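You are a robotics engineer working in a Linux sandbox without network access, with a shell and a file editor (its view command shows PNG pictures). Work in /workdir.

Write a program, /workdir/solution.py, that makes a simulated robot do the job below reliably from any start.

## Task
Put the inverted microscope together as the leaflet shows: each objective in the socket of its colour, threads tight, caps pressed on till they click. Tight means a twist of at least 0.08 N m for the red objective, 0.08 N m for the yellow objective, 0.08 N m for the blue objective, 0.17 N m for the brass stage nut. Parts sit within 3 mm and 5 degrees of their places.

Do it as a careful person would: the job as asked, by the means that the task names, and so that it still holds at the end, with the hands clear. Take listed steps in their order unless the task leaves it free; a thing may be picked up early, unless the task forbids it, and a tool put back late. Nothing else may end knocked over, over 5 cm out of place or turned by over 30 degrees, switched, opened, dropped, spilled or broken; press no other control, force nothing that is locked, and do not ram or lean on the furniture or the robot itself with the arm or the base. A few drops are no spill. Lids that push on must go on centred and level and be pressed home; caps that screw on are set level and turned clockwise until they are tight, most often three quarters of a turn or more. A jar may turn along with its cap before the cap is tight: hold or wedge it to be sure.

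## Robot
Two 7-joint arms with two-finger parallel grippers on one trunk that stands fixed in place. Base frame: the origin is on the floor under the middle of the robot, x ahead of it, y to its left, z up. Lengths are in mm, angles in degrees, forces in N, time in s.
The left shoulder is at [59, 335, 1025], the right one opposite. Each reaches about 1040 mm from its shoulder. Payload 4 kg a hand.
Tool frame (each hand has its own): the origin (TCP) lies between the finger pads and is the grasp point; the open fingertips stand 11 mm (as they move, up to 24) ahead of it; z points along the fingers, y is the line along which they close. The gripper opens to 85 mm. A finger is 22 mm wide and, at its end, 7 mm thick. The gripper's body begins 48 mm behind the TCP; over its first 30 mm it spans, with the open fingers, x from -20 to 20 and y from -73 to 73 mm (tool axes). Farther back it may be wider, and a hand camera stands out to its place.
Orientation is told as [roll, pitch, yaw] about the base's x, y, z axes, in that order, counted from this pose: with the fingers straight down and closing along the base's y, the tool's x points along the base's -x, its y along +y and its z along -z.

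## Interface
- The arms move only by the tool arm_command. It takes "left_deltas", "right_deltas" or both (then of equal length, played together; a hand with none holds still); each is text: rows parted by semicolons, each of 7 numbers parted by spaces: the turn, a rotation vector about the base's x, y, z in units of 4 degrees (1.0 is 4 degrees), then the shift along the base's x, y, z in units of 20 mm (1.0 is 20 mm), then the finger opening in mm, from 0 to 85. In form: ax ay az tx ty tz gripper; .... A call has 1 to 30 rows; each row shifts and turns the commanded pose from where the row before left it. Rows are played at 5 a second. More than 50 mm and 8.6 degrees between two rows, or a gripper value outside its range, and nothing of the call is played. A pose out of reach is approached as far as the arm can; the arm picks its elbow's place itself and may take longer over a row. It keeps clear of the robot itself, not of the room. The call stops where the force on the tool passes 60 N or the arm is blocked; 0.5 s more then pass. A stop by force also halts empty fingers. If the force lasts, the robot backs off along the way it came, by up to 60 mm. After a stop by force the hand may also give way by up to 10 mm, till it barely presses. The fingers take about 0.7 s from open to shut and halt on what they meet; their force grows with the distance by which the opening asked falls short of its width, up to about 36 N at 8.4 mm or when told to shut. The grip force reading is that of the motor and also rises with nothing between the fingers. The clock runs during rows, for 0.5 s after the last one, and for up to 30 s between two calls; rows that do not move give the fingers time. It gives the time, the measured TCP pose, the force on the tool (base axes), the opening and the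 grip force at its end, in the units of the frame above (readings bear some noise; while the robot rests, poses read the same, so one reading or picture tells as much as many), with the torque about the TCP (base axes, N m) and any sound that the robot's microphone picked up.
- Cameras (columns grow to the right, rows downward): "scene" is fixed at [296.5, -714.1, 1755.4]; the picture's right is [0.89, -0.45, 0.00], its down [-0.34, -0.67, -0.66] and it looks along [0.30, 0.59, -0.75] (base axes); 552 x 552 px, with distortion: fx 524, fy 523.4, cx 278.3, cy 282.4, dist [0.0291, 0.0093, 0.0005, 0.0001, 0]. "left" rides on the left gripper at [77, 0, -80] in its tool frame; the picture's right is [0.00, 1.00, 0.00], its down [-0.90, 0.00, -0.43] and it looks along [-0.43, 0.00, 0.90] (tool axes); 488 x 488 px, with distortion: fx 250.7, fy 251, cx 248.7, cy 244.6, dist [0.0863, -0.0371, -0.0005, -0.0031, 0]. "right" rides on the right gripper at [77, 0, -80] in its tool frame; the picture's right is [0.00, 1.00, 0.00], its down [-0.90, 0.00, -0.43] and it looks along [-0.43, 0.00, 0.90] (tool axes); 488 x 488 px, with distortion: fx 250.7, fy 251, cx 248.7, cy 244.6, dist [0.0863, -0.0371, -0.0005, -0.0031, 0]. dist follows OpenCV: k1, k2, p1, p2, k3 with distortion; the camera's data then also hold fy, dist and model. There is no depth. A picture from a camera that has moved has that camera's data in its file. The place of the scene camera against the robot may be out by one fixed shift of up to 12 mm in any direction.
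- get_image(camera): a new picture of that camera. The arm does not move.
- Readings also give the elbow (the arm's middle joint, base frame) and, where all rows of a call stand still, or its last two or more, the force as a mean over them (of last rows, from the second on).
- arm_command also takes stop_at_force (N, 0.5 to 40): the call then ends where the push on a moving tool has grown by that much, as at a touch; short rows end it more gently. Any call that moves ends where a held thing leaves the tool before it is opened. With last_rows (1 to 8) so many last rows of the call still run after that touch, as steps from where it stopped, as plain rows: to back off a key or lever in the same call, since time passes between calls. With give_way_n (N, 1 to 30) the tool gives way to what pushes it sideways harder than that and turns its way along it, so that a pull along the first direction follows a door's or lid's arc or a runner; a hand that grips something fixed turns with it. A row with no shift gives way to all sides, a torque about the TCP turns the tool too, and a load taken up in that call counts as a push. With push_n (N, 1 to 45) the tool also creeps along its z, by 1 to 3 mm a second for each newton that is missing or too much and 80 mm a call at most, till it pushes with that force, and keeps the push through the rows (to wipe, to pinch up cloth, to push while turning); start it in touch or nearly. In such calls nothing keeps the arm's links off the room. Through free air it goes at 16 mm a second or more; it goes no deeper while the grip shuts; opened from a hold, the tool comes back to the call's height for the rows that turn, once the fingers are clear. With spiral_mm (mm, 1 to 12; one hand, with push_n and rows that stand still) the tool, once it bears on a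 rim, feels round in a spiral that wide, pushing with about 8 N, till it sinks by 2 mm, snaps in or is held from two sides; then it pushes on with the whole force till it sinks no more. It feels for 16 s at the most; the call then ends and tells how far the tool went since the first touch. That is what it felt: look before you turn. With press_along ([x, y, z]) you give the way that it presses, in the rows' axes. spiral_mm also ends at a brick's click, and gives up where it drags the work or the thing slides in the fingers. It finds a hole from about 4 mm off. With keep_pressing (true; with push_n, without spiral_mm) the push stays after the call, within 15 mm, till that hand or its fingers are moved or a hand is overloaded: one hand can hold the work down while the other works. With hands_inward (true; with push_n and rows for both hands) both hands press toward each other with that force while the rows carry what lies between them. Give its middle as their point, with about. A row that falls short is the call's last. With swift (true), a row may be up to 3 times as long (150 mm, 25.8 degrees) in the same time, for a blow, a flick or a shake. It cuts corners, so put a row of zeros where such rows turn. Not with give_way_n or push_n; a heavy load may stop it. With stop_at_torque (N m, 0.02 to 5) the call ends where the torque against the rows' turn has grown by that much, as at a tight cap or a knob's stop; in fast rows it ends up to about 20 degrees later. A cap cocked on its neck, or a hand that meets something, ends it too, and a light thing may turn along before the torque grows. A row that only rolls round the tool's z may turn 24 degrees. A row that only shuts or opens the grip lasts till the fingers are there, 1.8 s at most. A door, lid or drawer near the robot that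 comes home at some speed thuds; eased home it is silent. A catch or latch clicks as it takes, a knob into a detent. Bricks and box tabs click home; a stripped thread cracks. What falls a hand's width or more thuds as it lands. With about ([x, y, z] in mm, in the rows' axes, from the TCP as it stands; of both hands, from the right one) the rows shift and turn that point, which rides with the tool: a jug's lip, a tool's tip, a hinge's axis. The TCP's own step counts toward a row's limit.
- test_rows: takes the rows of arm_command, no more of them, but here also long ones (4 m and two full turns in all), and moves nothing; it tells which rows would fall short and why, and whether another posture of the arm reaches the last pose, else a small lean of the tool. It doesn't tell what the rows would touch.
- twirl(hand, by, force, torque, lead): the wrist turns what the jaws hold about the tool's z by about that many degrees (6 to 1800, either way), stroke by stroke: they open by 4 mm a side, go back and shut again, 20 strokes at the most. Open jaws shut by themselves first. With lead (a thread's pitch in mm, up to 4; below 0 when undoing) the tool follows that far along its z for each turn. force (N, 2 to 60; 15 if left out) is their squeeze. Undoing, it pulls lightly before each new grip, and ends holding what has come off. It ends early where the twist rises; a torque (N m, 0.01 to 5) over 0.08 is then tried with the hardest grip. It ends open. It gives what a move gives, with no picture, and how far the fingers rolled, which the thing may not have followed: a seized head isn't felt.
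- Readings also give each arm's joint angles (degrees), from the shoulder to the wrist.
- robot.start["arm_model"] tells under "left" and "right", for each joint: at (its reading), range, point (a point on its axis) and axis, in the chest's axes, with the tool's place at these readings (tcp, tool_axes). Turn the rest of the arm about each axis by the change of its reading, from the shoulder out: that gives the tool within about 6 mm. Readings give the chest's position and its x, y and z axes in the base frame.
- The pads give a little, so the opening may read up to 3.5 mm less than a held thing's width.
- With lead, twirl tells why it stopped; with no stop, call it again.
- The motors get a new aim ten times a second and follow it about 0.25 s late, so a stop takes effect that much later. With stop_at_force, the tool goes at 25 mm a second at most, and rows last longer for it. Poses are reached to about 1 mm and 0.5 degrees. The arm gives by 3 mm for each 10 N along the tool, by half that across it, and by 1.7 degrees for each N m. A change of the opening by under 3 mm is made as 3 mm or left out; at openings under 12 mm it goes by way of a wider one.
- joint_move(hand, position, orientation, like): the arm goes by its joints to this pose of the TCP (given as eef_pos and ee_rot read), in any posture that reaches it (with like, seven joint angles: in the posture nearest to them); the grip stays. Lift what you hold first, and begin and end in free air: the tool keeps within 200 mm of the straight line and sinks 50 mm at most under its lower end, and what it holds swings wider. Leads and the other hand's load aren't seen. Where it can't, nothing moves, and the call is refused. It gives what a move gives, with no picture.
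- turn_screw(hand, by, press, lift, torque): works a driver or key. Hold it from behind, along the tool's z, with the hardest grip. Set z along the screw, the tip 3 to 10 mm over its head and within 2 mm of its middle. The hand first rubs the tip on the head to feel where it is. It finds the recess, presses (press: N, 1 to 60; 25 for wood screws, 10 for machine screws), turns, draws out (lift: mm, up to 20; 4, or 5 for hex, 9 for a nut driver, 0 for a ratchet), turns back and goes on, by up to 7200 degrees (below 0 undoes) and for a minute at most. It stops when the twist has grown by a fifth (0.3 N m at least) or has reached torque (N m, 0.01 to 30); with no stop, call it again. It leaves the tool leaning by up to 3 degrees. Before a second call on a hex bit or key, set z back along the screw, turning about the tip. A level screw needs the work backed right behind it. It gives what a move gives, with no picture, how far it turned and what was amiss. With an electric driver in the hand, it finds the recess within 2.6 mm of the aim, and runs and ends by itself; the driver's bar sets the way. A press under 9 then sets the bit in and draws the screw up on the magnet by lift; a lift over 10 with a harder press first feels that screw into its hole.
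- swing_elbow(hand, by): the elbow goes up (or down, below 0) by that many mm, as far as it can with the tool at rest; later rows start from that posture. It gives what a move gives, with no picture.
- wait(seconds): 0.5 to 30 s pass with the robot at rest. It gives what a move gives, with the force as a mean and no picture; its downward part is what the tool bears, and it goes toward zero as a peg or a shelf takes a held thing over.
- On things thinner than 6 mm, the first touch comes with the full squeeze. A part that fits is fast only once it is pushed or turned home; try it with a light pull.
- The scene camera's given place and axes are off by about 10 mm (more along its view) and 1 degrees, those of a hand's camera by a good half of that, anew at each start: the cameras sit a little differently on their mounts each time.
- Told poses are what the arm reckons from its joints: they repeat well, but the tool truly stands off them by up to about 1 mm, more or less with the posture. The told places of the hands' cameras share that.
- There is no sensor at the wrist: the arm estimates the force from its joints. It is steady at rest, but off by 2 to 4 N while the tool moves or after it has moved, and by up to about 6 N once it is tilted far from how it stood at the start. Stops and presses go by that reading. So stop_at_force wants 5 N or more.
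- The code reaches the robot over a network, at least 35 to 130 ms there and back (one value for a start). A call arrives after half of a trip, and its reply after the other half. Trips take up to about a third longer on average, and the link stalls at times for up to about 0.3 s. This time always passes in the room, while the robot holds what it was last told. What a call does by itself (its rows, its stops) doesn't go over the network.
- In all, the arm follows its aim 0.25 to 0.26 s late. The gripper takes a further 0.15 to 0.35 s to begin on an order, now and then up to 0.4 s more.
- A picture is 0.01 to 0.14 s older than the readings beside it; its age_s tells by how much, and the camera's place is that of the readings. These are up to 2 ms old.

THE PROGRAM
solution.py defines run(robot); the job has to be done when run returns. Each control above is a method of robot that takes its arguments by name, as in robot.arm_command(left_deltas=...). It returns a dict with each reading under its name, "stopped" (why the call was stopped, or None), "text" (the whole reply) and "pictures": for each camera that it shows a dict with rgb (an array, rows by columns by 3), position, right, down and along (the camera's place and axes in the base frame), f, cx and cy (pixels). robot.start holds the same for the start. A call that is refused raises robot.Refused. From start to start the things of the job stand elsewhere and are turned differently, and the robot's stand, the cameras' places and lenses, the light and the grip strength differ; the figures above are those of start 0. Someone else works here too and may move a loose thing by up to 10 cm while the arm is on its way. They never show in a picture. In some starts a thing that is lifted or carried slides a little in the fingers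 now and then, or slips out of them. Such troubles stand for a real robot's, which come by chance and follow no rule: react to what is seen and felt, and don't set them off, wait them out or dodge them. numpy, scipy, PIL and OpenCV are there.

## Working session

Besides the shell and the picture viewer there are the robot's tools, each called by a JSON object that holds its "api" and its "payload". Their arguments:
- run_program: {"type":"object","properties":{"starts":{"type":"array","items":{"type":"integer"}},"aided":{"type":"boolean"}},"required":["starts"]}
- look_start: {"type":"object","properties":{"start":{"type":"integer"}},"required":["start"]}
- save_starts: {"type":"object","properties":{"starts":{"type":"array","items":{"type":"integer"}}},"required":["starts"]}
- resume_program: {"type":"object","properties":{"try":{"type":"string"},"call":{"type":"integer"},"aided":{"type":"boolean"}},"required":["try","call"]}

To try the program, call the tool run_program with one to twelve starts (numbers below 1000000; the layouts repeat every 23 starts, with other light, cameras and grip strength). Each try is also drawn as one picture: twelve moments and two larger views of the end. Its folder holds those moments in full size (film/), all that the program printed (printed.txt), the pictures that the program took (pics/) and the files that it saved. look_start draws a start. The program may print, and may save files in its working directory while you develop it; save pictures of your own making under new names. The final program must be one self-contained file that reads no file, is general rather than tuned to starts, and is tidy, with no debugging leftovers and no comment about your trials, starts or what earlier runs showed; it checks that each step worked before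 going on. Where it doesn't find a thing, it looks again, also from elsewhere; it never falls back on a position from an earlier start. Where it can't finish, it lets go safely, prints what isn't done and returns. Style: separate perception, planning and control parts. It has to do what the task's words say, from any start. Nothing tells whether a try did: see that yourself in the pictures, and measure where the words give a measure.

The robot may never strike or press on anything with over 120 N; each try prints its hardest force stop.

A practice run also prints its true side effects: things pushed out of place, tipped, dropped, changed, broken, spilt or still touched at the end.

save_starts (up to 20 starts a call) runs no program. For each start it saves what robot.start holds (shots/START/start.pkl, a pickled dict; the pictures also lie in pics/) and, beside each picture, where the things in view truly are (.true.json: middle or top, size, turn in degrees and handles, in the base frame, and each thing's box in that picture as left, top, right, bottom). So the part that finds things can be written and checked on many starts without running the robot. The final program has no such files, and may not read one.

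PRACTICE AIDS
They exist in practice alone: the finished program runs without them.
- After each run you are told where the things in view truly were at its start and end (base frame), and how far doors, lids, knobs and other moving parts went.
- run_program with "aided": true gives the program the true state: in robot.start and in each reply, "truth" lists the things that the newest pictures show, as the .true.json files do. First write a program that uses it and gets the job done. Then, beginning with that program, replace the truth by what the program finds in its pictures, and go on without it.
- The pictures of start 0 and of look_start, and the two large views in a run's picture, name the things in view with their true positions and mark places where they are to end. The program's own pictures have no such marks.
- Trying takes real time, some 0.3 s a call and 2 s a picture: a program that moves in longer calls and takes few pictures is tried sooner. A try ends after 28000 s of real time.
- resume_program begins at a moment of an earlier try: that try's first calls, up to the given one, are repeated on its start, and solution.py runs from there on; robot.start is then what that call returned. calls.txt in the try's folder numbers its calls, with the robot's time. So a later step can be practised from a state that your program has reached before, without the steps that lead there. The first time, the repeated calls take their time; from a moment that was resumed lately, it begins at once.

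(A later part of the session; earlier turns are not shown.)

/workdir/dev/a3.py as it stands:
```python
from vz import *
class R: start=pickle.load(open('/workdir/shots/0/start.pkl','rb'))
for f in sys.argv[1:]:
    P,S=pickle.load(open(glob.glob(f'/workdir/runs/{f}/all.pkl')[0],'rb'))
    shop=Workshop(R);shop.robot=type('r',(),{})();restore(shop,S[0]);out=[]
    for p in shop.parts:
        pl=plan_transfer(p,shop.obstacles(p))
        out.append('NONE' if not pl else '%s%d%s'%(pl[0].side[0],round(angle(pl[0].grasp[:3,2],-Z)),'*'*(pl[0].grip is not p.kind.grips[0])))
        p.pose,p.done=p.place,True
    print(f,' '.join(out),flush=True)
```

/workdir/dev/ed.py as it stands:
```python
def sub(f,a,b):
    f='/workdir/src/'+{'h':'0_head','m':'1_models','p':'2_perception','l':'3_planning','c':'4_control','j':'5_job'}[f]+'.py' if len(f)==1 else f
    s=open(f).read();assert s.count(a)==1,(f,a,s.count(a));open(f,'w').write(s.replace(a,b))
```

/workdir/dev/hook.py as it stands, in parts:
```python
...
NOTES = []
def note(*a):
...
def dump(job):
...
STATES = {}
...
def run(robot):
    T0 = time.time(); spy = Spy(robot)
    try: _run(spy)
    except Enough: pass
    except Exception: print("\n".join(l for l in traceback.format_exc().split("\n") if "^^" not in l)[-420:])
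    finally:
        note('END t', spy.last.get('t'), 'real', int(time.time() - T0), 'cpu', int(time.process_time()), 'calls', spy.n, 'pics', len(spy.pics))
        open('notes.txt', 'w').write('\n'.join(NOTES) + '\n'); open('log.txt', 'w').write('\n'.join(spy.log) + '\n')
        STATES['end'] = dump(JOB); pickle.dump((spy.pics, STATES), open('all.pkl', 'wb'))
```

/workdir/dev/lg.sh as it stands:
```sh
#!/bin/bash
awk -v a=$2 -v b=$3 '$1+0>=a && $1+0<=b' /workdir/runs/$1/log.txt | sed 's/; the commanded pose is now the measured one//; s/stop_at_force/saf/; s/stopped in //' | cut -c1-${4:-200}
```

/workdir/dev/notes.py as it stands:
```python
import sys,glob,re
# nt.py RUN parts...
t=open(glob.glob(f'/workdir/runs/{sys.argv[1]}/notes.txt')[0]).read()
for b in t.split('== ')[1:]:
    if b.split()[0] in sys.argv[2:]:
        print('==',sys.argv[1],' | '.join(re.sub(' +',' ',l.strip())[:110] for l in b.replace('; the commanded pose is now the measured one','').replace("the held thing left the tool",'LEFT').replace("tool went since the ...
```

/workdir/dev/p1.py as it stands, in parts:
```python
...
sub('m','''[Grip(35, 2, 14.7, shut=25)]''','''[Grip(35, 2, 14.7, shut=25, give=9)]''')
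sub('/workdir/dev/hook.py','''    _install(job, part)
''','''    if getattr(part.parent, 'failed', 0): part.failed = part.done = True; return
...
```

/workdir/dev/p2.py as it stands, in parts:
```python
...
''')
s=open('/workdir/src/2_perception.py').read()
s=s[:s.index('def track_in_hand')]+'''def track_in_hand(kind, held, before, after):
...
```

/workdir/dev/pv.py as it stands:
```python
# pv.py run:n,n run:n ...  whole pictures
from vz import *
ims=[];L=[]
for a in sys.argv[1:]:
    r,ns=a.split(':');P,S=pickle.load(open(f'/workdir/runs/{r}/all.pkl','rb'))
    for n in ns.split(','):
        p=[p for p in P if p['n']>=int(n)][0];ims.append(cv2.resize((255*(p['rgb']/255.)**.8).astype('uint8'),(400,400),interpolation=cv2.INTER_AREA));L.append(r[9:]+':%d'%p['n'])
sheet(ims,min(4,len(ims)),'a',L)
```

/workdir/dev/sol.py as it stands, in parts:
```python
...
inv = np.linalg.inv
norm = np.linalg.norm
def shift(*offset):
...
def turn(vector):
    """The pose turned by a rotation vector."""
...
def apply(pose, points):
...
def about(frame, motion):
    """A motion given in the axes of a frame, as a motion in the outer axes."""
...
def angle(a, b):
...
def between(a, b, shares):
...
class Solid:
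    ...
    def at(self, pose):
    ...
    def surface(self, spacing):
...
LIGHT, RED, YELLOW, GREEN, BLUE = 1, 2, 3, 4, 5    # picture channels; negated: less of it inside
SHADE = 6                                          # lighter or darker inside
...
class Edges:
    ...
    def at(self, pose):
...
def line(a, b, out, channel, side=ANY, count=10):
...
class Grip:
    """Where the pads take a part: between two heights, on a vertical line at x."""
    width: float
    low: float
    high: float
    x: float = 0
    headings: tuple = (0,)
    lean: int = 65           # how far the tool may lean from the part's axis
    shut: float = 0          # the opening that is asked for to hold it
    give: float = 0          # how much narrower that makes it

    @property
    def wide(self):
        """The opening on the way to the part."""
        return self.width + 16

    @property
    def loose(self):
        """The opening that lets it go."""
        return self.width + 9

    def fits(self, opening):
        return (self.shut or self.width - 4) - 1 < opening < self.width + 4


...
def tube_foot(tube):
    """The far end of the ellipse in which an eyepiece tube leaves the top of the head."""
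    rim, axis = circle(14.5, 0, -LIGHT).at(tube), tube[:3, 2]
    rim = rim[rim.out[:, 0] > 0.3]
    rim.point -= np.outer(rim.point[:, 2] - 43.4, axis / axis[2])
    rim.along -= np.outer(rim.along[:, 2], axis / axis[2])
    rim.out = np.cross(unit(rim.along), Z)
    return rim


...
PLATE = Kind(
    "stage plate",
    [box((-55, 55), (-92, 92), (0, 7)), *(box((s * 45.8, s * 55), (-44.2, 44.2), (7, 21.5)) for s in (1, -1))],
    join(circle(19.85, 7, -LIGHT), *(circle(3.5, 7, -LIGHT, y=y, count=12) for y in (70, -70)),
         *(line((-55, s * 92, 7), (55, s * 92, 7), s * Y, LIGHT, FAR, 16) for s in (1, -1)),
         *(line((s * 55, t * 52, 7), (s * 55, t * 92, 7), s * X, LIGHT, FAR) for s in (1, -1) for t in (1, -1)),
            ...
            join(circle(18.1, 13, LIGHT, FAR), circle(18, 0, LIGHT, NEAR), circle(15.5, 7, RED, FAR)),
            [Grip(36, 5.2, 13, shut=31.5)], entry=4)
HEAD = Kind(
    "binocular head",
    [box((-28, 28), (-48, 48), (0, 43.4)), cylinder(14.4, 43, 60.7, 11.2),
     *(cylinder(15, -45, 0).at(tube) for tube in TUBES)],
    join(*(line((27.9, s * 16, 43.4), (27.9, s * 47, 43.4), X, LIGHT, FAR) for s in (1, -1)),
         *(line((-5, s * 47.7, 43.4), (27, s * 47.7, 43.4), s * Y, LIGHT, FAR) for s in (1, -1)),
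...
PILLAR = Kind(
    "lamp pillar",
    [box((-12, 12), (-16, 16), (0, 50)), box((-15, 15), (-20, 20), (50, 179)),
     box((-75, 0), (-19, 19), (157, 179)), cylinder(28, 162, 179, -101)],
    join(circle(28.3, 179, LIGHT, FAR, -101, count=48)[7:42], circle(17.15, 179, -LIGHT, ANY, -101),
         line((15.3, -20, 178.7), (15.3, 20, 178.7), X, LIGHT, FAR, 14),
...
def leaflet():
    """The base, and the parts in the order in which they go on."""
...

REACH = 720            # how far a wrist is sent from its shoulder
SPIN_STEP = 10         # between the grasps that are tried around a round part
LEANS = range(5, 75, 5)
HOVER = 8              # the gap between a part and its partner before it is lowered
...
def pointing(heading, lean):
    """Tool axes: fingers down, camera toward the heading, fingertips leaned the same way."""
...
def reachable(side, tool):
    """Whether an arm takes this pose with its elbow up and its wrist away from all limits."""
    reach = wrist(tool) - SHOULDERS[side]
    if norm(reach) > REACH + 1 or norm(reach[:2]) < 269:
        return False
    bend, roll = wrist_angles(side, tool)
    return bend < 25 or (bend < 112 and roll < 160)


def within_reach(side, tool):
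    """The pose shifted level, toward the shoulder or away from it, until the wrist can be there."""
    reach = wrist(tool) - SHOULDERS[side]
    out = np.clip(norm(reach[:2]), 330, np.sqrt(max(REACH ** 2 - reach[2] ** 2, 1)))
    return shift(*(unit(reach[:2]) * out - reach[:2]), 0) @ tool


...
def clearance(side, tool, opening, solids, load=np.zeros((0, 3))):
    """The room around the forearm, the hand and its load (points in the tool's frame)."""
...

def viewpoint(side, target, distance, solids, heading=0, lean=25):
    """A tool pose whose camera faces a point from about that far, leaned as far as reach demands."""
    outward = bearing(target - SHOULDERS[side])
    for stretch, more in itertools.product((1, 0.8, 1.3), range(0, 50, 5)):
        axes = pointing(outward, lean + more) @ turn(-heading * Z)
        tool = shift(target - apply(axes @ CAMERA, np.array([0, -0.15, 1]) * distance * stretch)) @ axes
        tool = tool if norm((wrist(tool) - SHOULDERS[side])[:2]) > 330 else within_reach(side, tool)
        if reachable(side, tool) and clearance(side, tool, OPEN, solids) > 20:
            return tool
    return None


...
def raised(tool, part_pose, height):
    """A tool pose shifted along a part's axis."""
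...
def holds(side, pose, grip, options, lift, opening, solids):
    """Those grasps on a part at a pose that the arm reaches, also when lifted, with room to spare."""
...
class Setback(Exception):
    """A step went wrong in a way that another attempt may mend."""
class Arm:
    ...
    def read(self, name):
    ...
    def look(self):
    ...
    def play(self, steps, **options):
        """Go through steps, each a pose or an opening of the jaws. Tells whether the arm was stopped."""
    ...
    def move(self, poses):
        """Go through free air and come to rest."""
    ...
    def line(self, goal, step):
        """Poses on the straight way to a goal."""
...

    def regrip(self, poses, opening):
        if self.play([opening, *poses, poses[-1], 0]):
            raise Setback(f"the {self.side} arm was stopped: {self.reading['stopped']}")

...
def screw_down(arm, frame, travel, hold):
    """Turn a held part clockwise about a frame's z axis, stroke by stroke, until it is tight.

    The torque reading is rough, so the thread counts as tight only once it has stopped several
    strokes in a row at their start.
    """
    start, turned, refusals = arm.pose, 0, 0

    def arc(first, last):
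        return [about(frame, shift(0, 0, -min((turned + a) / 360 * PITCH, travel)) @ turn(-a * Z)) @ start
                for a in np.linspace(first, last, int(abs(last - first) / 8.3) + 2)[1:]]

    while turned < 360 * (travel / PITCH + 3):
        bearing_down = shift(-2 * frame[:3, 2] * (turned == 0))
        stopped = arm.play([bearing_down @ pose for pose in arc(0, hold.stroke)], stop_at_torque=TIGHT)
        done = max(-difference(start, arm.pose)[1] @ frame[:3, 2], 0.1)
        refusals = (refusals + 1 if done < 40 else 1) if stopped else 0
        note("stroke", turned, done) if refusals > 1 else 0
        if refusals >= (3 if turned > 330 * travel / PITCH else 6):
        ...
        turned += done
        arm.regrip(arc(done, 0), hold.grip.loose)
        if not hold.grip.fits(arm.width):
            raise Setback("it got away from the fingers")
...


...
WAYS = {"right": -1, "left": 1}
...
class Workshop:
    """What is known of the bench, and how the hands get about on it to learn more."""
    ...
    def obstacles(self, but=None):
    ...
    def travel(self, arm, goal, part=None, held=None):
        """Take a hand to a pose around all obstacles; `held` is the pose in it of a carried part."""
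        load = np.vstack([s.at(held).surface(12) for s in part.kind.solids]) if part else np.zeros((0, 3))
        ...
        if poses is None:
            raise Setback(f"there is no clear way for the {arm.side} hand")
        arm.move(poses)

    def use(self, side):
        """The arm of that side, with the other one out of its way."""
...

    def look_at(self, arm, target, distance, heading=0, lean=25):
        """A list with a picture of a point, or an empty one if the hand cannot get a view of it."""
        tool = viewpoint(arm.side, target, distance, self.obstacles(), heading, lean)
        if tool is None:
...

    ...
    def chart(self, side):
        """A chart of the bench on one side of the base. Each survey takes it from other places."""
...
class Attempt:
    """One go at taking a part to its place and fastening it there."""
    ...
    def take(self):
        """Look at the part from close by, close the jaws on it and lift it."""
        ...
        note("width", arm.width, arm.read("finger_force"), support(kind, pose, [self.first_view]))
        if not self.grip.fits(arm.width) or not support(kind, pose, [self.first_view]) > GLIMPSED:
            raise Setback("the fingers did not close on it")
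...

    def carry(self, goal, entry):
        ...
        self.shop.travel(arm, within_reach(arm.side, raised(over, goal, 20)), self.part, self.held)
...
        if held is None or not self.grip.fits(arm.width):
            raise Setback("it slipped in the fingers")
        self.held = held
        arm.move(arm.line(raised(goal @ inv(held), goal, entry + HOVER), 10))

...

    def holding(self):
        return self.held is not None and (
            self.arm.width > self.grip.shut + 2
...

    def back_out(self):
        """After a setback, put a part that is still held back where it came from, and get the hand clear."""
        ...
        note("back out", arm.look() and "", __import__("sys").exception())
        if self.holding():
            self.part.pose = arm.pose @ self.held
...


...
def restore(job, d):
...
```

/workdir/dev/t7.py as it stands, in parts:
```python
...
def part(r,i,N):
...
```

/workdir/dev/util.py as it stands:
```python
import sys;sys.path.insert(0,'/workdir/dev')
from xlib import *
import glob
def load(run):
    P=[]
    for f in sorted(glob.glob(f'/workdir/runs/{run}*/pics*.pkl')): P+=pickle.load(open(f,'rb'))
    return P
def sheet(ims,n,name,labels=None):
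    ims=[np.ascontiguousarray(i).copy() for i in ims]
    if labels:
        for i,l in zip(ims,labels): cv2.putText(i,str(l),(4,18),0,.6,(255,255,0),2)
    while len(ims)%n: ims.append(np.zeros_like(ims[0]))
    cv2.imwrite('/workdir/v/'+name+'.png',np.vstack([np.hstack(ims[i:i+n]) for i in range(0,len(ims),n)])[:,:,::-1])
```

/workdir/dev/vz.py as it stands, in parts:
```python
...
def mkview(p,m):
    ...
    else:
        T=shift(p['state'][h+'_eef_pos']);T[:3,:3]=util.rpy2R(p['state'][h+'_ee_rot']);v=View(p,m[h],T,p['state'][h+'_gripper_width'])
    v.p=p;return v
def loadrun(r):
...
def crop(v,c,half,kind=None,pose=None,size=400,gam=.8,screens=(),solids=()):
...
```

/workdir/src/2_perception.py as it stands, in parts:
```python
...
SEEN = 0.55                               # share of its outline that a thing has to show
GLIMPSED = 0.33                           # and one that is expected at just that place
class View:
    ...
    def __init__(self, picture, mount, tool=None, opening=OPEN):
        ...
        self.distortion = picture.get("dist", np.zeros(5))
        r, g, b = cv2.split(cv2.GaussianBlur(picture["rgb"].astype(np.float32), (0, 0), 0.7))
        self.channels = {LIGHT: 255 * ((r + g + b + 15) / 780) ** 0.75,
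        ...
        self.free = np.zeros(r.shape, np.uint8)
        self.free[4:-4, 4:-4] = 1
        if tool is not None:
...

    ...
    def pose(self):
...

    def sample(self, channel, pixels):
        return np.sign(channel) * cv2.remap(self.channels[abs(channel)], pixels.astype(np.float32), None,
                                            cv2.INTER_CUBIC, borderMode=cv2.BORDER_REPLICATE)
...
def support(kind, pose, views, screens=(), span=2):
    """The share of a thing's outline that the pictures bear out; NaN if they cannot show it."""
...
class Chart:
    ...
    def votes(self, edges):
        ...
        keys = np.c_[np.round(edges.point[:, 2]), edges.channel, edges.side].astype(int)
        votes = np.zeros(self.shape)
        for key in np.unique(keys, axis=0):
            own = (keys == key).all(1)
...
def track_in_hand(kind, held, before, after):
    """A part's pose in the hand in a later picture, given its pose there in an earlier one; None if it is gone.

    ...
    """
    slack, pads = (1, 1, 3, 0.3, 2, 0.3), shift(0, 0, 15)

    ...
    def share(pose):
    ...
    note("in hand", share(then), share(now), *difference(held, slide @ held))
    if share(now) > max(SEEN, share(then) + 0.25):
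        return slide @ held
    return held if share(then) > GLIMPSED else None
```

View /workdir/v/a.png

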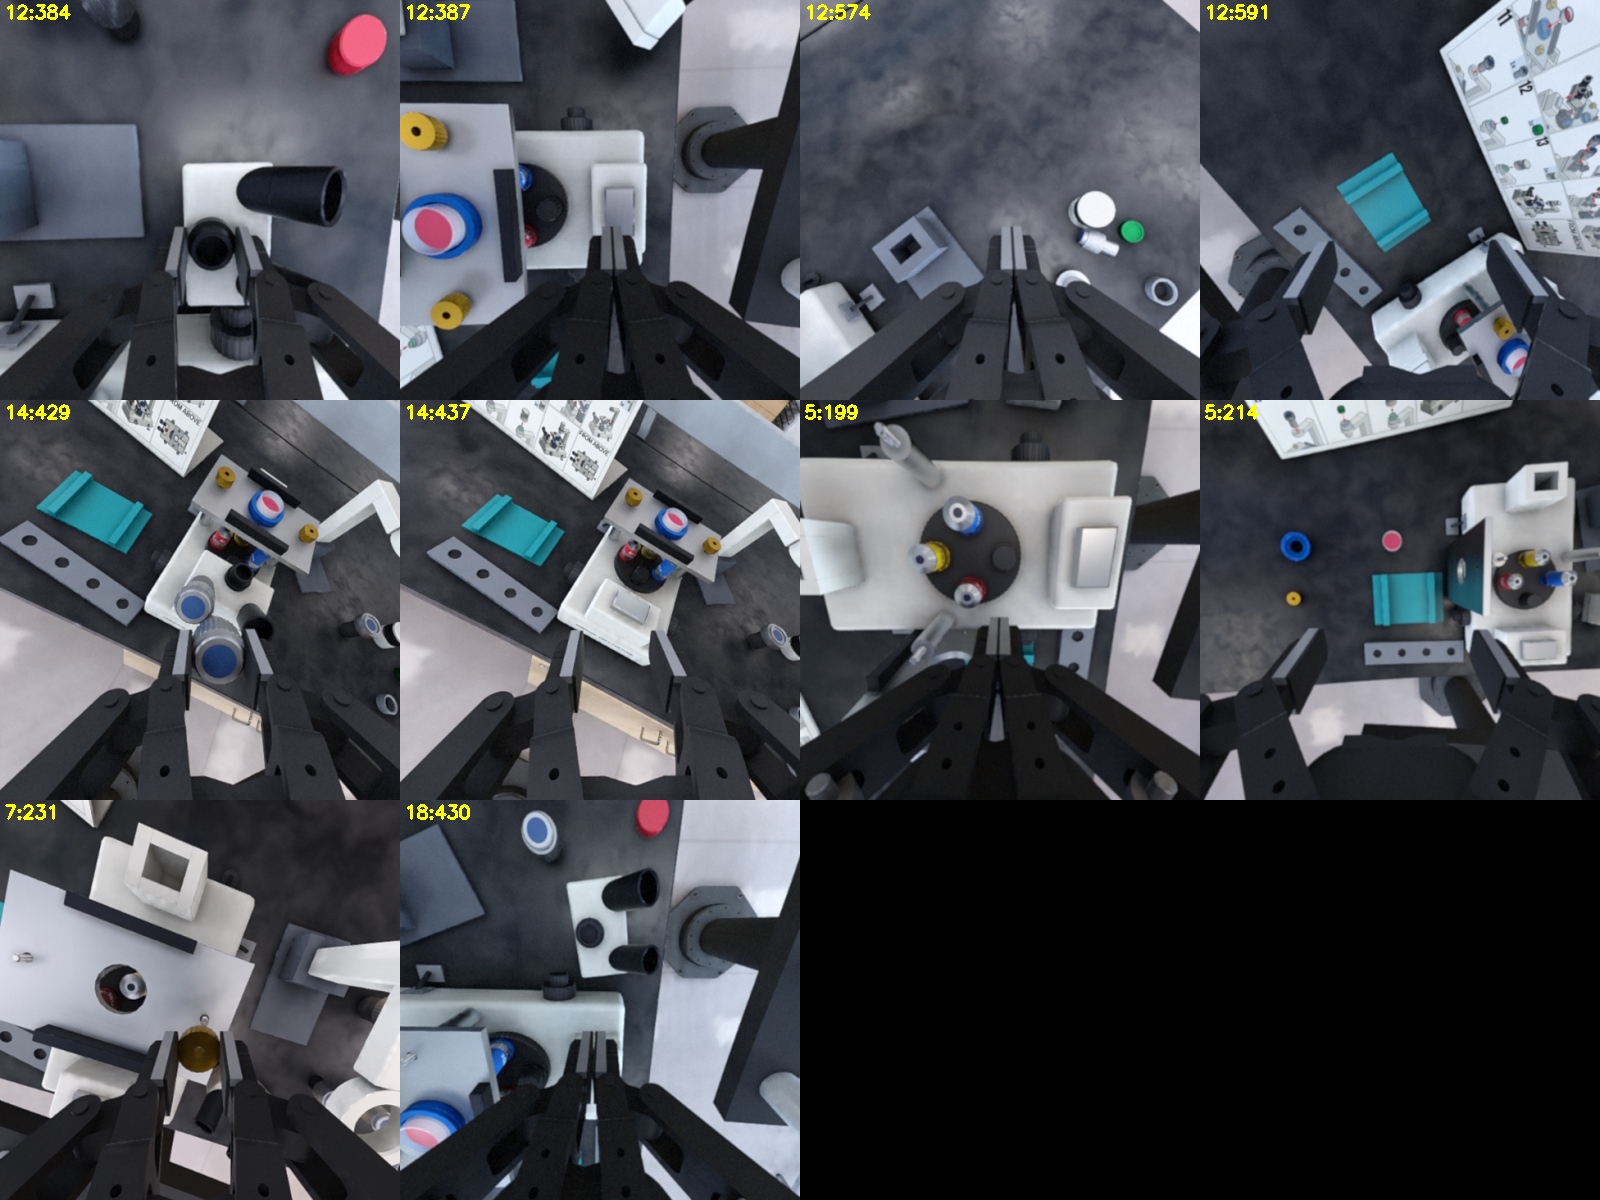

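```bash
cd /workdir
cd dev; cat > a1.py <<'E'
from vz import *
P,S,V=loadrun('017_start14')
ns=[426,429];ims=[crop(V[n],apply(V[n].tool,(0,0,25)),40,size=400) for n in ns]
for n in ns:
    t=min((t for t in V[n].p['truth'] if t['name']=='eyepiece'),key=lambda t:norm(t['centre']-V[n].tool[:3,3]));print(t,apply(inv(V[n].tool),t['centre']),angle(V[n].tool[:3,2],-Z))
P,S,V=loadrun('017_start7')
n2=[228,231];ims+=[crop(V[n],apply(V[n].tool,(0,0,20)),30,size=400) for n in n2]
sheet(ims,4,'a',ns+n2)
# true slides everywhere
kinds=[p.kind for p in leaflet()[1]]
for f in sorted(glob.glob('../runs/01[67]*/all.pkl')):
  P,S,V=loadrun(f.split('/')[2])
  for a,b in zip(P,P[1:]):
    if not a['tag'] or a['tag']!=b['tag'] or b['n']-a['n']>5: continue
    K=kinds[int(a['tag'].split()[0])];w=[p['state'][p['cam']+'_gripper_width'] for p in(a,b)]
    if not any(g.fits(w[0]) and g.fits(w[1]) for g in K.grips): continue
    c=[]
    for p in(a,b):
        T=V[p['n']].tool;L=[apply(inv(T),t['centre']) for t in p['truth'] if t['name'].replace('port ','')==K.name]
        c+=[x for x in L if norm(x)<110][:1]
    if len(c)==2 and norm(c[0]-c[1])>1.5: print(f[8:20],a['n'],K.name,c[0],c[1]-c[0])
E
python a1.py
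```

```text
{'name': 'eyepiece', 'centre': [357.0, -506.0, 926.0], 'size': [31.0, 31.0, 52.0], 'yaw': -132.0, 'tilt': 0, 'foot_top_z': [900.0, 952.0]} [-1.96  0.4  27.29] 10.200484995076474
{'name': 'eyepiece', 'centre': [444.0, -178.0, 1107.0], 'size': [31.0, 31.0, 52.0], 'yaw': -116.0, 'tilt': 35, 'foot_top_z': [1074.0, 1140.0]} [-3.43 -0.27 26.72] 48.83845401420486
016_start13/ 209 brass stage nut [ 74.26 -55.31  35.02] [-74.65  55.25 -12.64]
016_start13/ 617 grey eyecup [-1.95 -0.38 23.11] [ 16.5  -55.73  33.52]
016_start13/ 661 grey eyecup [ 38.97 -49.25  24.68] [-15.68  -2.58  32.18]
017_start10/ 376 eyepiece [-59.65 -59.98  17.51] [57.79 60.05 10.86]
017_start12/ 200 stage plate [ -0.72 -50.55  24.05] [-0.74  1.16  0.79]
017_start12/ 217 brass stage nut [40.48 57.57 29.45] [-40.61 -57.5   -7.84]
017_start12/ 530 grey eyecup [ 1.19  0.02 19.92] [-1.76 -0.07  0.66]
017_start14/ 407 eyepiece [ 35.27 -44.31  34.37] [-37.75  43.84  -6.17]
017_start14/ 426 eyepiece [-1.96  0.4  27.29] [-1.47 -0.67 -0.56]
017_start18/ 231 brass stage nut [-1.7  -0.15 23.48] [-67.71 -55.18  23.05]
017_start18/ 270 brass stage nut [-0.89  0.27 23.17] [-68.06 -57.66  22.55]
017_start18/ 306 brass stage nut [-0.66  0.34 21.87] [-1.05 -0.2   1.47]
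017_start18/ 310 brass stage nut [-1.7   0.14 23.35] [-66.54 -56.02  21.43]
017_start18/ 480 eyepiece [-59.66  33.27  17.55] [ 58.09 -34.06   9.84]
017_start18/ 561 grey eyecup [ 2.03 -0.1  19.87] [ 25.46 -53.99  38.92]
017_start5/a 400 brass stage nut [-85.41  -6.96   6.32] [85.32  8.04 15.3 ]
017_start5/a 404 brass stage nut [-0.08  1.08 21.62] [-92.37  -7.82  22.96]
017_start5/a 442 eyepiece [52.46  4.06 37.38] [-55.5   -5.23 -10.99]
017_start7/a 464 eyepiece [-1.66 -0.29 27.74] [ 20.34 -52.41  53.02]
017_start8/a 215 brass stage nut [-43.58  45.99   7.89] [ 41.04 -46.31  14.83]
017_start8/a 410 eyepiece [-2.3   0.36 27.02] [-1.44 -0.77 -0.11]
```

View /workdir/v/a.png

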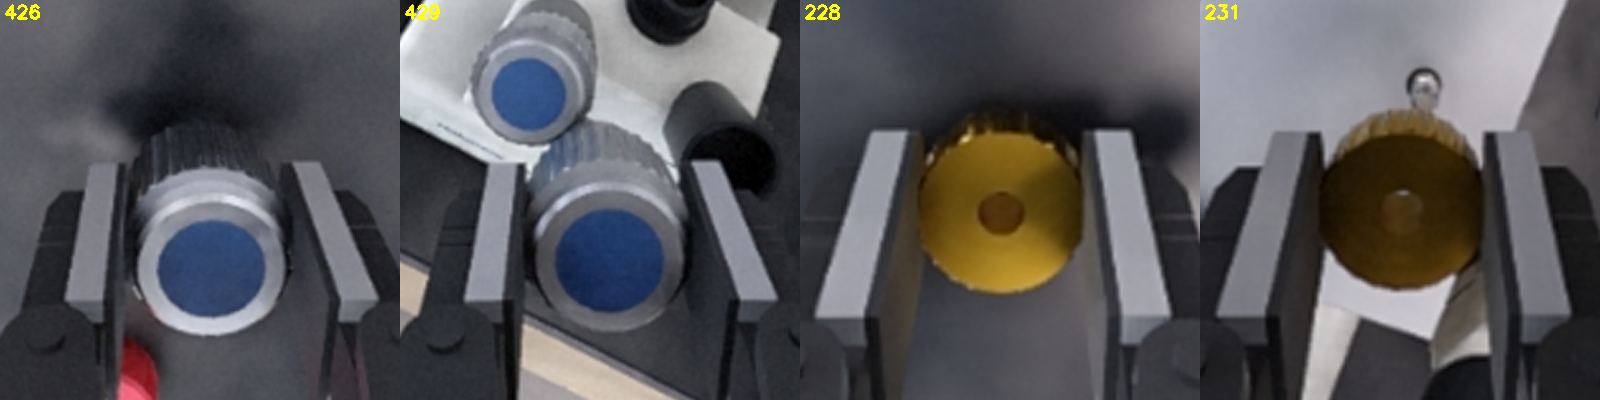

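```bash
cd /workdir/dev; cat > p3.py <<'E'
from ed import sub
# reach
sub('l','''REACH = 720            # how far a wrist is sent from its shoulder
''','''REACH = 720            # how far a wrist is sent from its shoulder
TUCK = 290             # and how near, seen from above
''')
sub('l','norm(reach[:2]) < 269','norm(reach[:2]) < TUCK - 1')
sub('l','np.clip(norm(reach[:2]), 330,','np.clip(norm(reach[:2]), TUCK,')
sub('l','''def viewpoint(side, target, distance, solids, heading=0, lean=25):''','''def viewpoint(side, target, distance, solids, heading=0, lean=25, around=0):''')
sub('l','''        axes = pointing(outward, lean + more) @ turn(-heading * Z)
''','''        axes = about(turn(outward * Z), turn(-more * Y)) @ pointing(outward + around, lean) @ turn(-heading * Z)
''')
sub('l','''[:2]) > 330 else''','''[:2]) > TUCK else''')
sub('j','''    def look_at(self, arm, target, distance, heading=0, lean=25):''','''    def look_at(self, arm, target, distance, *angles):''')
sub('j','''self.obstacles(), heading, lean)''','''self.obstacles(), *angles)''')
# gentle carry
sub('j','''            raise Setback(f"there is no clear way for the {arm.side} hand")
        arm.move(poses)''','''            raise Setback(f"there is no clear way for the {arm.side} hand")
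        shares = (1 / 3, 2 / 3, 1) if part else (1,)
        arm.move([pose for a, b in zip([arm.aim, *poses], poses) for pose in between(a, b, shares)])''')
sub('j','''"""Take a hand to a pose around all obstacles; `held` is the pose in it of a carried part."""''','''"""Take a hand to a pose around all obstacles; gently if it carries a part, whose pose in it is `held`."""''')
# grip
sub('m','''    shut: float = 0          # the opening that is asked for to hold it
    give: float = 0          # how much narrower that makes it
''','''    squeeze: float = 12      # how much less than its width the jaws are asked for
    give: float = 0          # how much narrower that makes it

    @property
    def shut(self):
        """The opening that is asked for to hold it."""
        return max(self.width - self.squeeze, 0)
''')
sub('m','''        return (self.shut or self.width - 4) - 1 < opening < self.width + 4''','''        return self.width - self.give - 5 < opening < self.width + 4''')
sub('m','shut=31.5','squeeze=4.5');sub('m','shut=25','squeeze=10')
sub('c','''    def regrip(self, poses, opening):
        if self.play([opening, *poses, poses[-1], 0]):''','''    def holds(self, grip):
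        return grip.fits(self.width) and self.read("finger_force") > 1.2

    def regrip(self, poses, grip):
        if self.play([grip.loose, *poses, poses[-1], grip.shut]):''')
sub('c','''        arm.regrip(arc(done, 0), hold.grip.loose)
        if not hold.grip.fits(arm.width):''','''        arm.regrip(arc(done, 0), hold.grip)
        if not arm.holds(hold.grip):''')
sub('j','''        if not self.grip.fits(arm.width) or not support(kind, pose, [self.first_view]) > GLIMPSED:''','''        if not arm.holds(self.grip):''')
sub('j','''        held = track_in_hand(self.in_hand, self.held, self.first_view, arm.look())
        if held is None or not self.grip.fits(arm.width):
            raise Setback("it slipped in the fingers")
        self.held = held
        arm.move(arm.line(raised(goal @ inv(held), goal, entry + HOVER), 10))''','''        if not arm.holds(self.grip):
            raise Setback("it slipped out of the fingers")
        self.held = track_in_hand(self.in_hand, self.held, self.first_view, arm.look())
        arm.move(arm.line(raised(goal @ inv(self.held), goal, entry + HOVER), 10))''')
sub('j','''    def holding(self):
        return self.held is not None and (
            self.arm.width > self.grip.shut + 2
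            or track_in_hand(self.in_hand, self.held, self.first_view, self.arm.look()) is not None)

''','')
sub('j','''        if self.holding():''','''        if self.held is not None and arm.holds(self.grip):''')
sub('p','''given its pose there in an earlier one; None if it is gone.''','''given its pose there in an earlier one.''')
sub('p','''(1, 1, 3, 0.3, 2, 0.3), shift(0, 0, 15)''','''(0.5, 1, 1.5, 0.3, 3, 0.3), shift(0, 0, 10)''')
sub('p','''    if share(now) > max(SEEN, share(then) + 0.25):
        return slide @ held
    return held if share(then) > GLIMPSED else None''','''    return slide @ held if share(now) > max(SEEN, share(then) + 0.25) else held''')
# memory
s=open('/workdir/src/2_perception.py').read()
a=s.index('        r, g, b = cv2.split');b=s.index('        self.free[4:-4')
s=s[:a]+'''        self.rgb = picture["rgb"]
        self.free = np.zeros(self.rgb.shape[:2], np.uint8)
'''+s[b:]
open('/workdir/src/2_perception.py','w').write(s)
sub('p','''    def sample(self, channel, pixels):
        return np.sign(channel) * cv2.remap(self.channels[abs(channel)],''','''    @lru_cache(maxsize=12)
    def channels(self):
        r, g, b = cv2.split(cv2.GaussianBlur(self.rgb.astype(np.float32), (0, 0), 0.7))
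        light = 255 * ((r + g + b + 15) / 780) ** 0.75
        return {LIGHT: light, SHADE: light, RED: np.maximum(r - g - 2 * np.maximum(g - b, 0), 0),
                YELLOW: np.maximum(np.minimum(r, g) - b, 0), GREEN: np.maximum(g - np.maximum(r, b), 0),
                BLUE: np.maximum(b - r, -10)}

    def sample(self, channel, pixels):
        return np.sign(channel) * cv2.remap(self.channels()[abs(channel)],''')
sub('p','votes = np.zeros(self.shape)\n','votes = np.zeros(self.shape, np.float32)\n')
sub('/workdir/dev/hook.py',"'calls', spy.n,","'MB', __import__('resource').getrusage(0).ru_maxrss // 1024, 'calls', spy.n,")
E
python p3.py; cat > scatter.py <<'E'
def install(job, part):
    i = job.parts.index(part); rng = np.random.default_rng(int(job.base.pose[1, 3] * 100) % 9999 + i)
    STATES[i] = dump(job); job.robot.tag = '%d %s' % (i, part.kind.name); NOTES.append('== ' + job.robot.tag)
    try:
        part.parent, part.seat = job.base, inv(job.base.pose) @ part.pose
        part.kind.fastening, part.kind.entry = 'set', 0
        a = Attempt(job, part); arm = a.arm
        a.take(); home = part.pose
        big = part.kind in (PLATE, HEAD, PILLAR)
        for tries in range(300):
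            tilt = rng.uniform(10, 70) if part.kind.height > 20 else rng.uniform(60, 130) * (1 - tries / 400)
            d = apply(turn(rng.uniform(0, 360) * Z), X)
            t = shift(*rng.uniform([0, -40], [50, 40]), rng.uniform(10, 70)) @ about(shift(arm.pose[:3, 3]), turn(tilt * d)) @ arm.pose
            load = np.vstack([s.at(a.held).surface(12) for s in part.kind.solids])
            if reachable(arm.side, t) and clearance(arm.side, t, 70, job.obstacles(part), load) > 14: break
        job.travel(arm, t, part, a.held); arm.look(); arm.play([min(arm.width + 25, 85)] * 12); part.pose = None
        side = 'left' if (inv(job.base.pose) @ home)[1, 3] > 0 else 'right'
        job.robot.tag = '%d survey' % i; T = []
        k = len(job.robot.pics); job.chart(side)
        T = [t for p in job.robot.pics[k:] for t in p['truth'] if t['name'].replace('port ', '') == part.kind.name and not any(q.pose is not None and q.kind is part.kind and norm(q.pose[:2, 3] - t['centre'][:2]) < 8 for q in job.parts)]
        if not T: note('lost'); return
        t = min(T, key=lambda t: norm(home[:3, 3] - t['centre'])); note(t); STATES[('true', i)] = dict(dump(job), true=t)
        part.pose = shift(*t['centre'][:2], 900); job.robot.tag = '%d close' % i
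        arm = job.use(arm.side)
        for ang in ((0, 10, 0), (0, 50, 60), (0, 60, 0), (0, 50, -60)): job.look_at(arm, np.array(t['centre']), 170 + part.kind.radius, *ang)
    except Setback as e: note(str(e))
E
cd ..; dev/mk.sh - - "$(cat dev/scatter.py)"; cd dev; (python a3.py 017_start14 017_start12 017_start10 & python a3.py 016_start9 016_start19 016_start3; wait)
```

```text
-rw-r--r-- 1 agent agent 73504 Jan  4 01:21 solution.py
016_start9 l10 l10 l15 l10 l15 l25 l15 l15 l15 r15* r10 r10 l10 r10 r10 r60 l35 l35 l45
017_start14 r10 r10 r10 r10 r10 r10 r10 r40 r20 r5 r10 r5 r10 r10 r10 r20 r10 r10 r10
016_start19 l10 l10 l10 l10 l10 l15 l10 l10 l10 r15* r10 r10 l10 r10 r10 r60 l25 l35 r45
017_start12 l10 l10 l10 l10 l10 l10 l10 l10 l10 l15* r10 r10 l10 r10 r10 l35 l35 l30 l30
017_start10 l10 l10 l10 l10 l10 l10 l10 l10 l10 l20* r10 r10 l10 r10 r10 l30 l30 l15 l30
016_start3 l10 l10 l15 l15 l25 l25 l15 l15 l20 r5 r10 r10 l10 r10 r10 l45 r35 r35 r35
```

{"api": "run_program", "payload": {"starts": [1,8,15,16], "aided": true}}

```text
start 1: the program ran to its end; ended at 543 s after 271 calls; force stops 0; side effects: inv nut1 on the floor; inv eyecup0 on the floor; inv lamp is still touched; picture: runs/018_start1/film.png
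truly, at the start (base frame, mm): stage plate middle [641.0, 333.0, 925.0], turned -83.0 degrees; blue dish ring middle [716.0, 532.0, 908.0], turned -118.0 degrees; pink culture dish middle [777.0, 430.0, 906.0], turned -116.0 degrees; binocular head middle [541.0, -64.0, 941.0], turned -71.0 degrees; eyepiece middle [587.0, -219.0, 926.0], turned -67.0 degrees; eyepiece middle [651.0, -292.0, 926.0], turned -88.0 degrees; lamp pillar middle [795.0, -86.0, 994.0], turned -59.0 degrees; condenser middle [670.0, -207.0, 928.0], turned -92.0 degrees; green filter middle [589.0, -276.0, 906.0], turned -92.0 degrees; red objective middle [505.0, 323.0, 923.0], turned -86.0 degrees; yellow objective middle [509.0, 273.0, 927.0], turned -86.0 degrees; blue objective middle [501.0, 373.0, 931.0], turned -86.0 degrees; black socket stopper middle [512.0, 224.0, 916.0], turned -86.0 degrees; brass stage nut middle [526.0, 535.0, 908.0], turned -106.0 degrees; brass stage nut middle [485.0, 490.0, 908.0], turned -87.0 degrees; grey eyecup middle [535.0, -277.0, 908.0], turned -105.0 degrees
truly, at the end (base frame, mm): stage plate middle [713.0, 307.0, 920.0], turned -86.0 degrees; blue dish ring middle [804.0, 511.0, 908.0], turned -164.0 degrees; pink culture dish middle [777.0, 430.0, 906.0], turned -116.0 degrees; binocular head middle [556.0, -218.0, 929.0], turned -29.0 degrees; eyepiece middle [620.0, -277.0, 916.0], turned 65.0 degrees; eyepiece middle [659.0, -301.0, 926.0], turned -90.0 degrees; lamp pillar middle [795.0, -86.0, 994.0], turned -59.0 degrees; condenser middle [653.0, -208.0, 928.0], turned -85.0 degrees; green filter middle [572.0, -321.0, 906.0], turned -109.0 degrees; red objective middle [562.0, 229.0, 912.0], turned -73.0 degrees; yellow objective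 middle [503.0, 240.0, 923.0], turned 18.0 degrees; blue objective middle [515.0, 343.0, 923.0], turned 6.0 degrees; black socket stopper middle [640.0, 192.0, 910.0], turned -115.0 degrees; brass stage nut middle [526.0, 481.0, 908.0], turned -111.0 degrees; grey eyecup middle [-1753.0, 394.0, 18.0], turned -36.0 degrees; grey eyecup middle [675.0, -252.0, 908.0], turned 70.0 degrees
Not done: black socket stopper, red objective, yellow objective, blue objective, stage plate, brass stage nut, brass stage nut, blue dish ring, pink culture dish, binocular head, eyepiece, eyepiece, red cap, grey eyecup, grey eyecup, lamp pillar, condenser, green filter, lamp house

start 8: the program ran to its end; ended at 656 s after 348 calls; force stops 0; side effects: inv port on the floor; picture: runs/018_start8/film.png
truly, at the start (base frame, mm): stage plate middle [634.0, 309.0, 925.0], turned -92.0 degrees; blue dish ring middle [657.0, 484.0, 908.0], turned -98.0 degrees; pink culture dish middle [738.0, 348.0, 906.0], turned -63.0 degrees; binocular head middle [527.0, -56.0, 941.0], turned -82.0 degrees; eyepiece middle [556.0, -150.0, 926.0], turned -77.0 degrees; eyepiece middle [581.0, -260.0, 926.0], turned -70.0 degrees; lamp pillar middle [765.0, -120.0, 994.0], turned -96.0 degrees; condenser middle [622.0, -146.0, 928.0], turned -81.0 degrees; green filter middle [652.0, -386.0, 906.0], turned -102.0 degrees; red objective middle [532.0, 350.0, 923.0], turned -89.0 degrees; yellow objective middle [533.0, 300.0, 927.0], turned -89.0 degrees; blue objective middle [531.0, 400.0, 931.0], turned -89.0 degrees; black socket stopper middle [534.0, 250.0, 916.0], turned -89.0 degrees; brass stage nut middle [522.0, 463.0, 908.0], turned -94.0 degrees; brass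 stage nut middle [546.0, 523.0, 908.0], turned -90.0 degrees; grey eyecup middle [522.0, -280.0, 908.0], turned -82.0 degrees
truly, at the end (base frame, mm): 
Not done: black socket stopper, red objective, yellow objective, blue objective, stage plate, brass stage nut, brass stage nut, blue dish ring, pink culture dish, binocular head, eyepiece, eyepiece, red cap, grey eyecup, grey eyecup, lamp pillar, condenser, green filter, lamp house

start 15: the program ran to its end; ended at 646 s after 351 calls; force stops 0; side effects: inv port on the floor; inv lamp on the floor; picture: runs/018_start15/film.png
truly, at the start (base frame, mm): stage plate middle [704.0, 182.0, 925.0], turned -107.0 degrees; blue dish ring middle [740.0, 379.0, 908.0], turned -95.0 degrees; pink culture dish middle [824.0, 128.0, 906.0], turned -98.0 degrees; binocular head middle [500.0, -180.0, 941.0], turned -97.0 degrees; eyepiece middle [542.0, -320.0, 926.0], turned -124.0 degrees; eyepiece middle [533.0, -389.0, 926.0], turned -102.0 degrees; lamp pillar middle [665.0, -235.0, 994.0], turned -99.0 degrees; condenser middle [638.0, -333.0, 928.0], turned -124.0 degrees; green filter middle [582.0, -422.0, 906.0], turned -75.0 degrees; red objective middle [591.0, 269.0, 923.0], turned -93.0 degrees; yellow objective middle [588.0, 219.0, 927.0], turned -93.0 degrees; blue objective middle [593.0, 319.0, 931.0], turned -93.0 degrees; black socket stopper middle [586.0, 169.0, 916.0], turned -93.0 degrees; brass stage nut middle [592.0, 378.0, 908.0], turned -98.0 degrees; brass stage nut middle [655.0, 399.0, 908.0], turned -120.0 degrees; grey eyecup middle [451.0, -371.0, 908.0], turned -97.0 degrees
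truly, at the end (base frame, mm): 
Not done: black socket stopper, red objective, yellow objective, blue objective, stage plate, brass stage nut, brass stage nut, blue dish ring, pink culture dish, binocular head, eyepiece, eyepiece, red cap, grey eyecup, grey eyecup, lamp pillar, condenser, green filter, lamp house

start 16: the program ran to its end; ended at 767 s after 408 calls; force stops 0; side effects: none; picture: runs/018_start16/film.png
truly, at the start (base frame, mm): stage plate middle [627.0, 366.0, 925.0], turned -92.0 degrees; blue dish ring middle [615.0, 596.0, 908.0], turned -58.0 degrees; pink culture dish middle [749.0, 423.0, 906.0], turned -74.0 degrees; binocular head middle [611.0, -20.0, 941.0], turned -91.0 degrees; eyepiece middle [697.0, -194.0, 926.0], turned -84.0 degrees; eyepiece middle [641.0, -151.0, 926.0], turned -96.0 degrees; lamp pillar middle [754.0, -52.0, 994.0], turned -80.0 degrees; condenser middle [776.0, -162.0, 928.0], turned -96.0 degrees; green filter middle [602.0, -234.0, 906.0], turned -106.0 degrees; red objective middle [498.0, 387.0, 923.0], turned -80.0 degrees; yellow objective middle [507.0, 337.0, 927.0], turned -80.0 degrees; blue objective middle [489.0, 436.0, 931.0], turned -80.0 degrees; black socket stopper middle [516.0, 288.0, 916.0], turned -80.0 degrees; brass stage nut middle [482.0, 569.0, 908.0], turned -97.0 degrees; brass stage nut middle [488.0, 507.0, 908.0], turned -70.0 degrees; grey eyecup middle [529.0, -227.0, 908.0], turned -82.0 degrees
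truly, at the end (base frame, mm): 
Not done: black socket stopper, red objective, yellow objective, blue objective, stage plate, brass stage nut, brass stage nut, blue dish ring, pink culture dish, binocular head, eyepiece, eyepiece, red cap, grey eyecup, grey eyecup, lamp pillar, condenser, green filter, lamp house
```

```bash
cd /workdir/dev; tail -qn1 ../runs/018*/notes.txt; cat > cases.py <<'E'
from vz import *
class R: start=pickle.load(open('/workdir/shots/0/start.pkl','rb'))
def mkshop(d):
    shop=Workshop(R);shop.robot=type('r',(),{})();restore(shop,d);return shop
def cases(pat='018*'):
    for f in sorted(glob.glob(f'../runs/{pat}/all.pkl')):
        P,S=pickle.load(open(f,'rb'));m={h:S[0]['arms'][h][2] for h in WAYS}
        for i in range(19):
            if ('true',i) in S:
                yield f.split('/')[2][9:],i,S,[mkview(p,m) for p in P if p['tag']=='%d survey'%i],[mkview(p,m) for p in P if p['tag']=='%d close'%i],(P,m)
if __name__=='__main__':
    ims=[]
    for r,i,S,sv,cv,_ in cases():
        t=S['true',i]['true'];K=leaflet()[1][i].kind
        if cv: ims.append((i,crop(cv[min(1,len(cv)-1)],t['centre'],max(t['size'])*.7+12,size=176,gam=.7),'%s:%d t%d'%(r,i,t['tilt'])))
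    ims.sort(key=lambda x:x[0]);sheet([x[1] for x in ims],10,'a',[x[2] for x in ims])
E
python cases.py
```

```text
   END t 542.80 real 470 cpu 74 MB 348 calls 271 pics 97
   END t 645.50 real 562 cpu 75 MB 349 calls 351 pics 133
   END t 767.40 real 652 cpu 90 MB 357 calls 408 pics 157
   END t 655.60 real 571 cpu 87 MB 353 calls 348 pics 135
```

View /workdir/v/a.png

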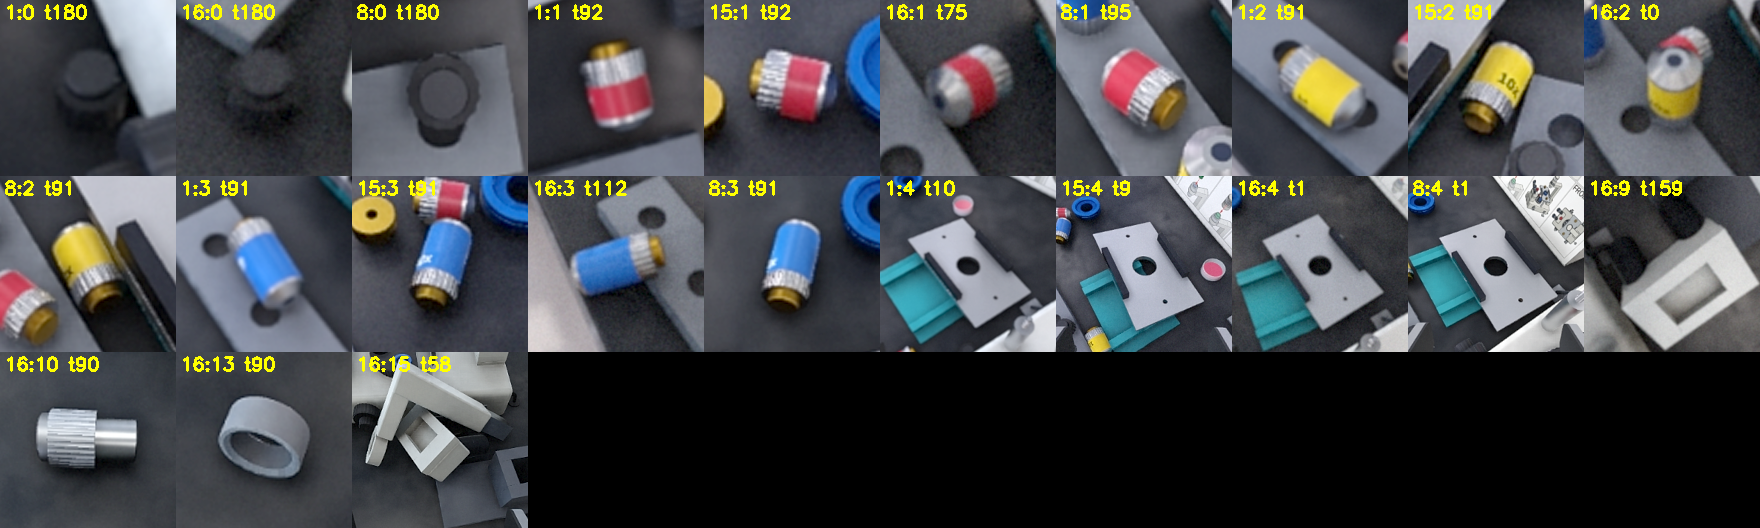

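```bash
cd /workdir/dev; for s in 1 8 15 16; do python notes.py 018_start$s $(seq 0 18) | sed -E "s/\| (attempt|plan|close look|width)[^|]*//g; s/'name': '[a-z ]*', //; s/'size.*//; s/018_start//" | cut -c1-150 | awk '$3>4'; done
```

```text
== 1 5 brass stage nut | the fingers did not close on it
== 1 6 brass stage nut | ! 187 {'heard': 'thud, thud, thud, thud'} | the left arm fell short of its aim
== 1 7 blue dish ring | the left arm fell short of its aim
== 1 8 pink culture dish | the left arm fell short of its aim
== 1 9 binocular head | the right arm fell short of its aim
== 1 10 eyepiece | it is no longer where it was
== 1 11 eyepiece | it is no longer where it was
== 1 12 red cap | it is no longer where it was
== 1 13 grey eyecup | ! 235 {'heard': 'thud, thud, thud, thud'} | the right arm fell short of its aim
== 1 14 grey eyecup | ! 247 {'heard': 'thud'} | the right arm fell short of its aim
== 1 15 lamp pillar | the right arm fell short of its aim
== 1 16 condenser | the right arm fell short of its aim
== 1 17 green filter | it is no longer where it was
== 1 18 lamp house | the right arm fell short of its aim | END t 542.80 real 470 cpu 74 MB 348 calls 271 pics 97
== 8 5 brass stage nut | the left arm fell short of its aim
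== 8 6 brass stage nut | the left arm fell short of its aim
== 8 7 blue dish ring | it is no longer where it was
== 8 8 pink culture dish | no grasp takes it to its place
== 8 9 binocular head | lost
== 8 10 eyepiece | ! 220 {'heard': 'thud'} | lost
== 8 11 eyepiece | the fingers met something on the way down
== 8 12 red cap | ! 244 {'heard': 'thud, thud, thud, thud'} | lost
== 8 13 grey eyecup | it is no longer where it was
== 8 14 grey eyecup | ! 266 {'heard': 'thud'} | lost
== 8 15 lamp pillar | lost
== 8 16 condenser | ! 302 {'heard': 'thud'} | lost
== 8 17 green filter | lost
== 8 18 lamp house | lost | END t 655.60 real 571 cpu 87 MB 353 calls 348 pics 135
== 15 5 brass stage nut | ! 176 {'heard': 'thud'} | the left arm fell short of its aim
== 15 6 brass stage nut | the left arm fell short of its aim
== 15 7 blue dish ring | the left arm fell short of its aim
== 15 8 pink culture dish | the left arm fell short of its aim
== 15 9 binocular head | lost
== 15 10 eyepiece | ! 237 {'heard': 'thud'} | lost
== 15 11 eyepiece | lost
== 15 12 red cap | ! 274 {'heard': 'thud, thud, thud'} | lost
== 15 13 grey eyecup | the right arm fell short of its aim
== 15 14 grey eyecup | lost
== 15 15 lamp pillar | ! 320 {'heard': 'thud'} | lost
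== 15 16 condenser | it is no longer where it was
== 15 17 green filter | it is no longer where it was
== 15 18 lamp house | ! 342 {'heard': 'thud'} | ! 343 {'heard': 'thud'} | lost | END t 645.50 real 562 cpu 75 MB 349 calls 351 pics 133
== 16 5 brass stage nut | the left arm fell short of its aim
== 16 6 brass stage nut | the left arm fell short of its aim
== 16 7 blue dish ring | the left arm fell short of its aim
== 16 8 pink culture dish | no grasp takes it to its place
== 16 9 binocular head | {'centre': [724.0, 7.0, 933.0], 
== 16 10 eyepiece | {'centre': [613.0, -151.0, 916.0], 
== 16 11 eyepiece | ! 267 {'stopped in row 8 (right hand)': 'LEFT'} | the right arm was stopped: stopped in row 8 (right hand): LEFT
== 16 12 red cap | lost
== 16 13 grey eyecup | {'centre': [635.0, -591.0, 918.0], 
== 16 14 grey eyecup | ! 316 {'stopped in row 1 (right hand)': 'LEFT'} | lost
== 16 15 lamp pillar | ! 339 {'heard': 'thud'} | {'centre': [706.0, 25.0, 918.0], 
== 16 16 condenser | the right arm fell short of its aim
== 16 17 green filter | the right arm fell short of its aim
== 16 18 lamp house | the right arm fell short of its aim | END t 767.40 real 652 cpu 90 MB 357 calls 408 pics 157
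```

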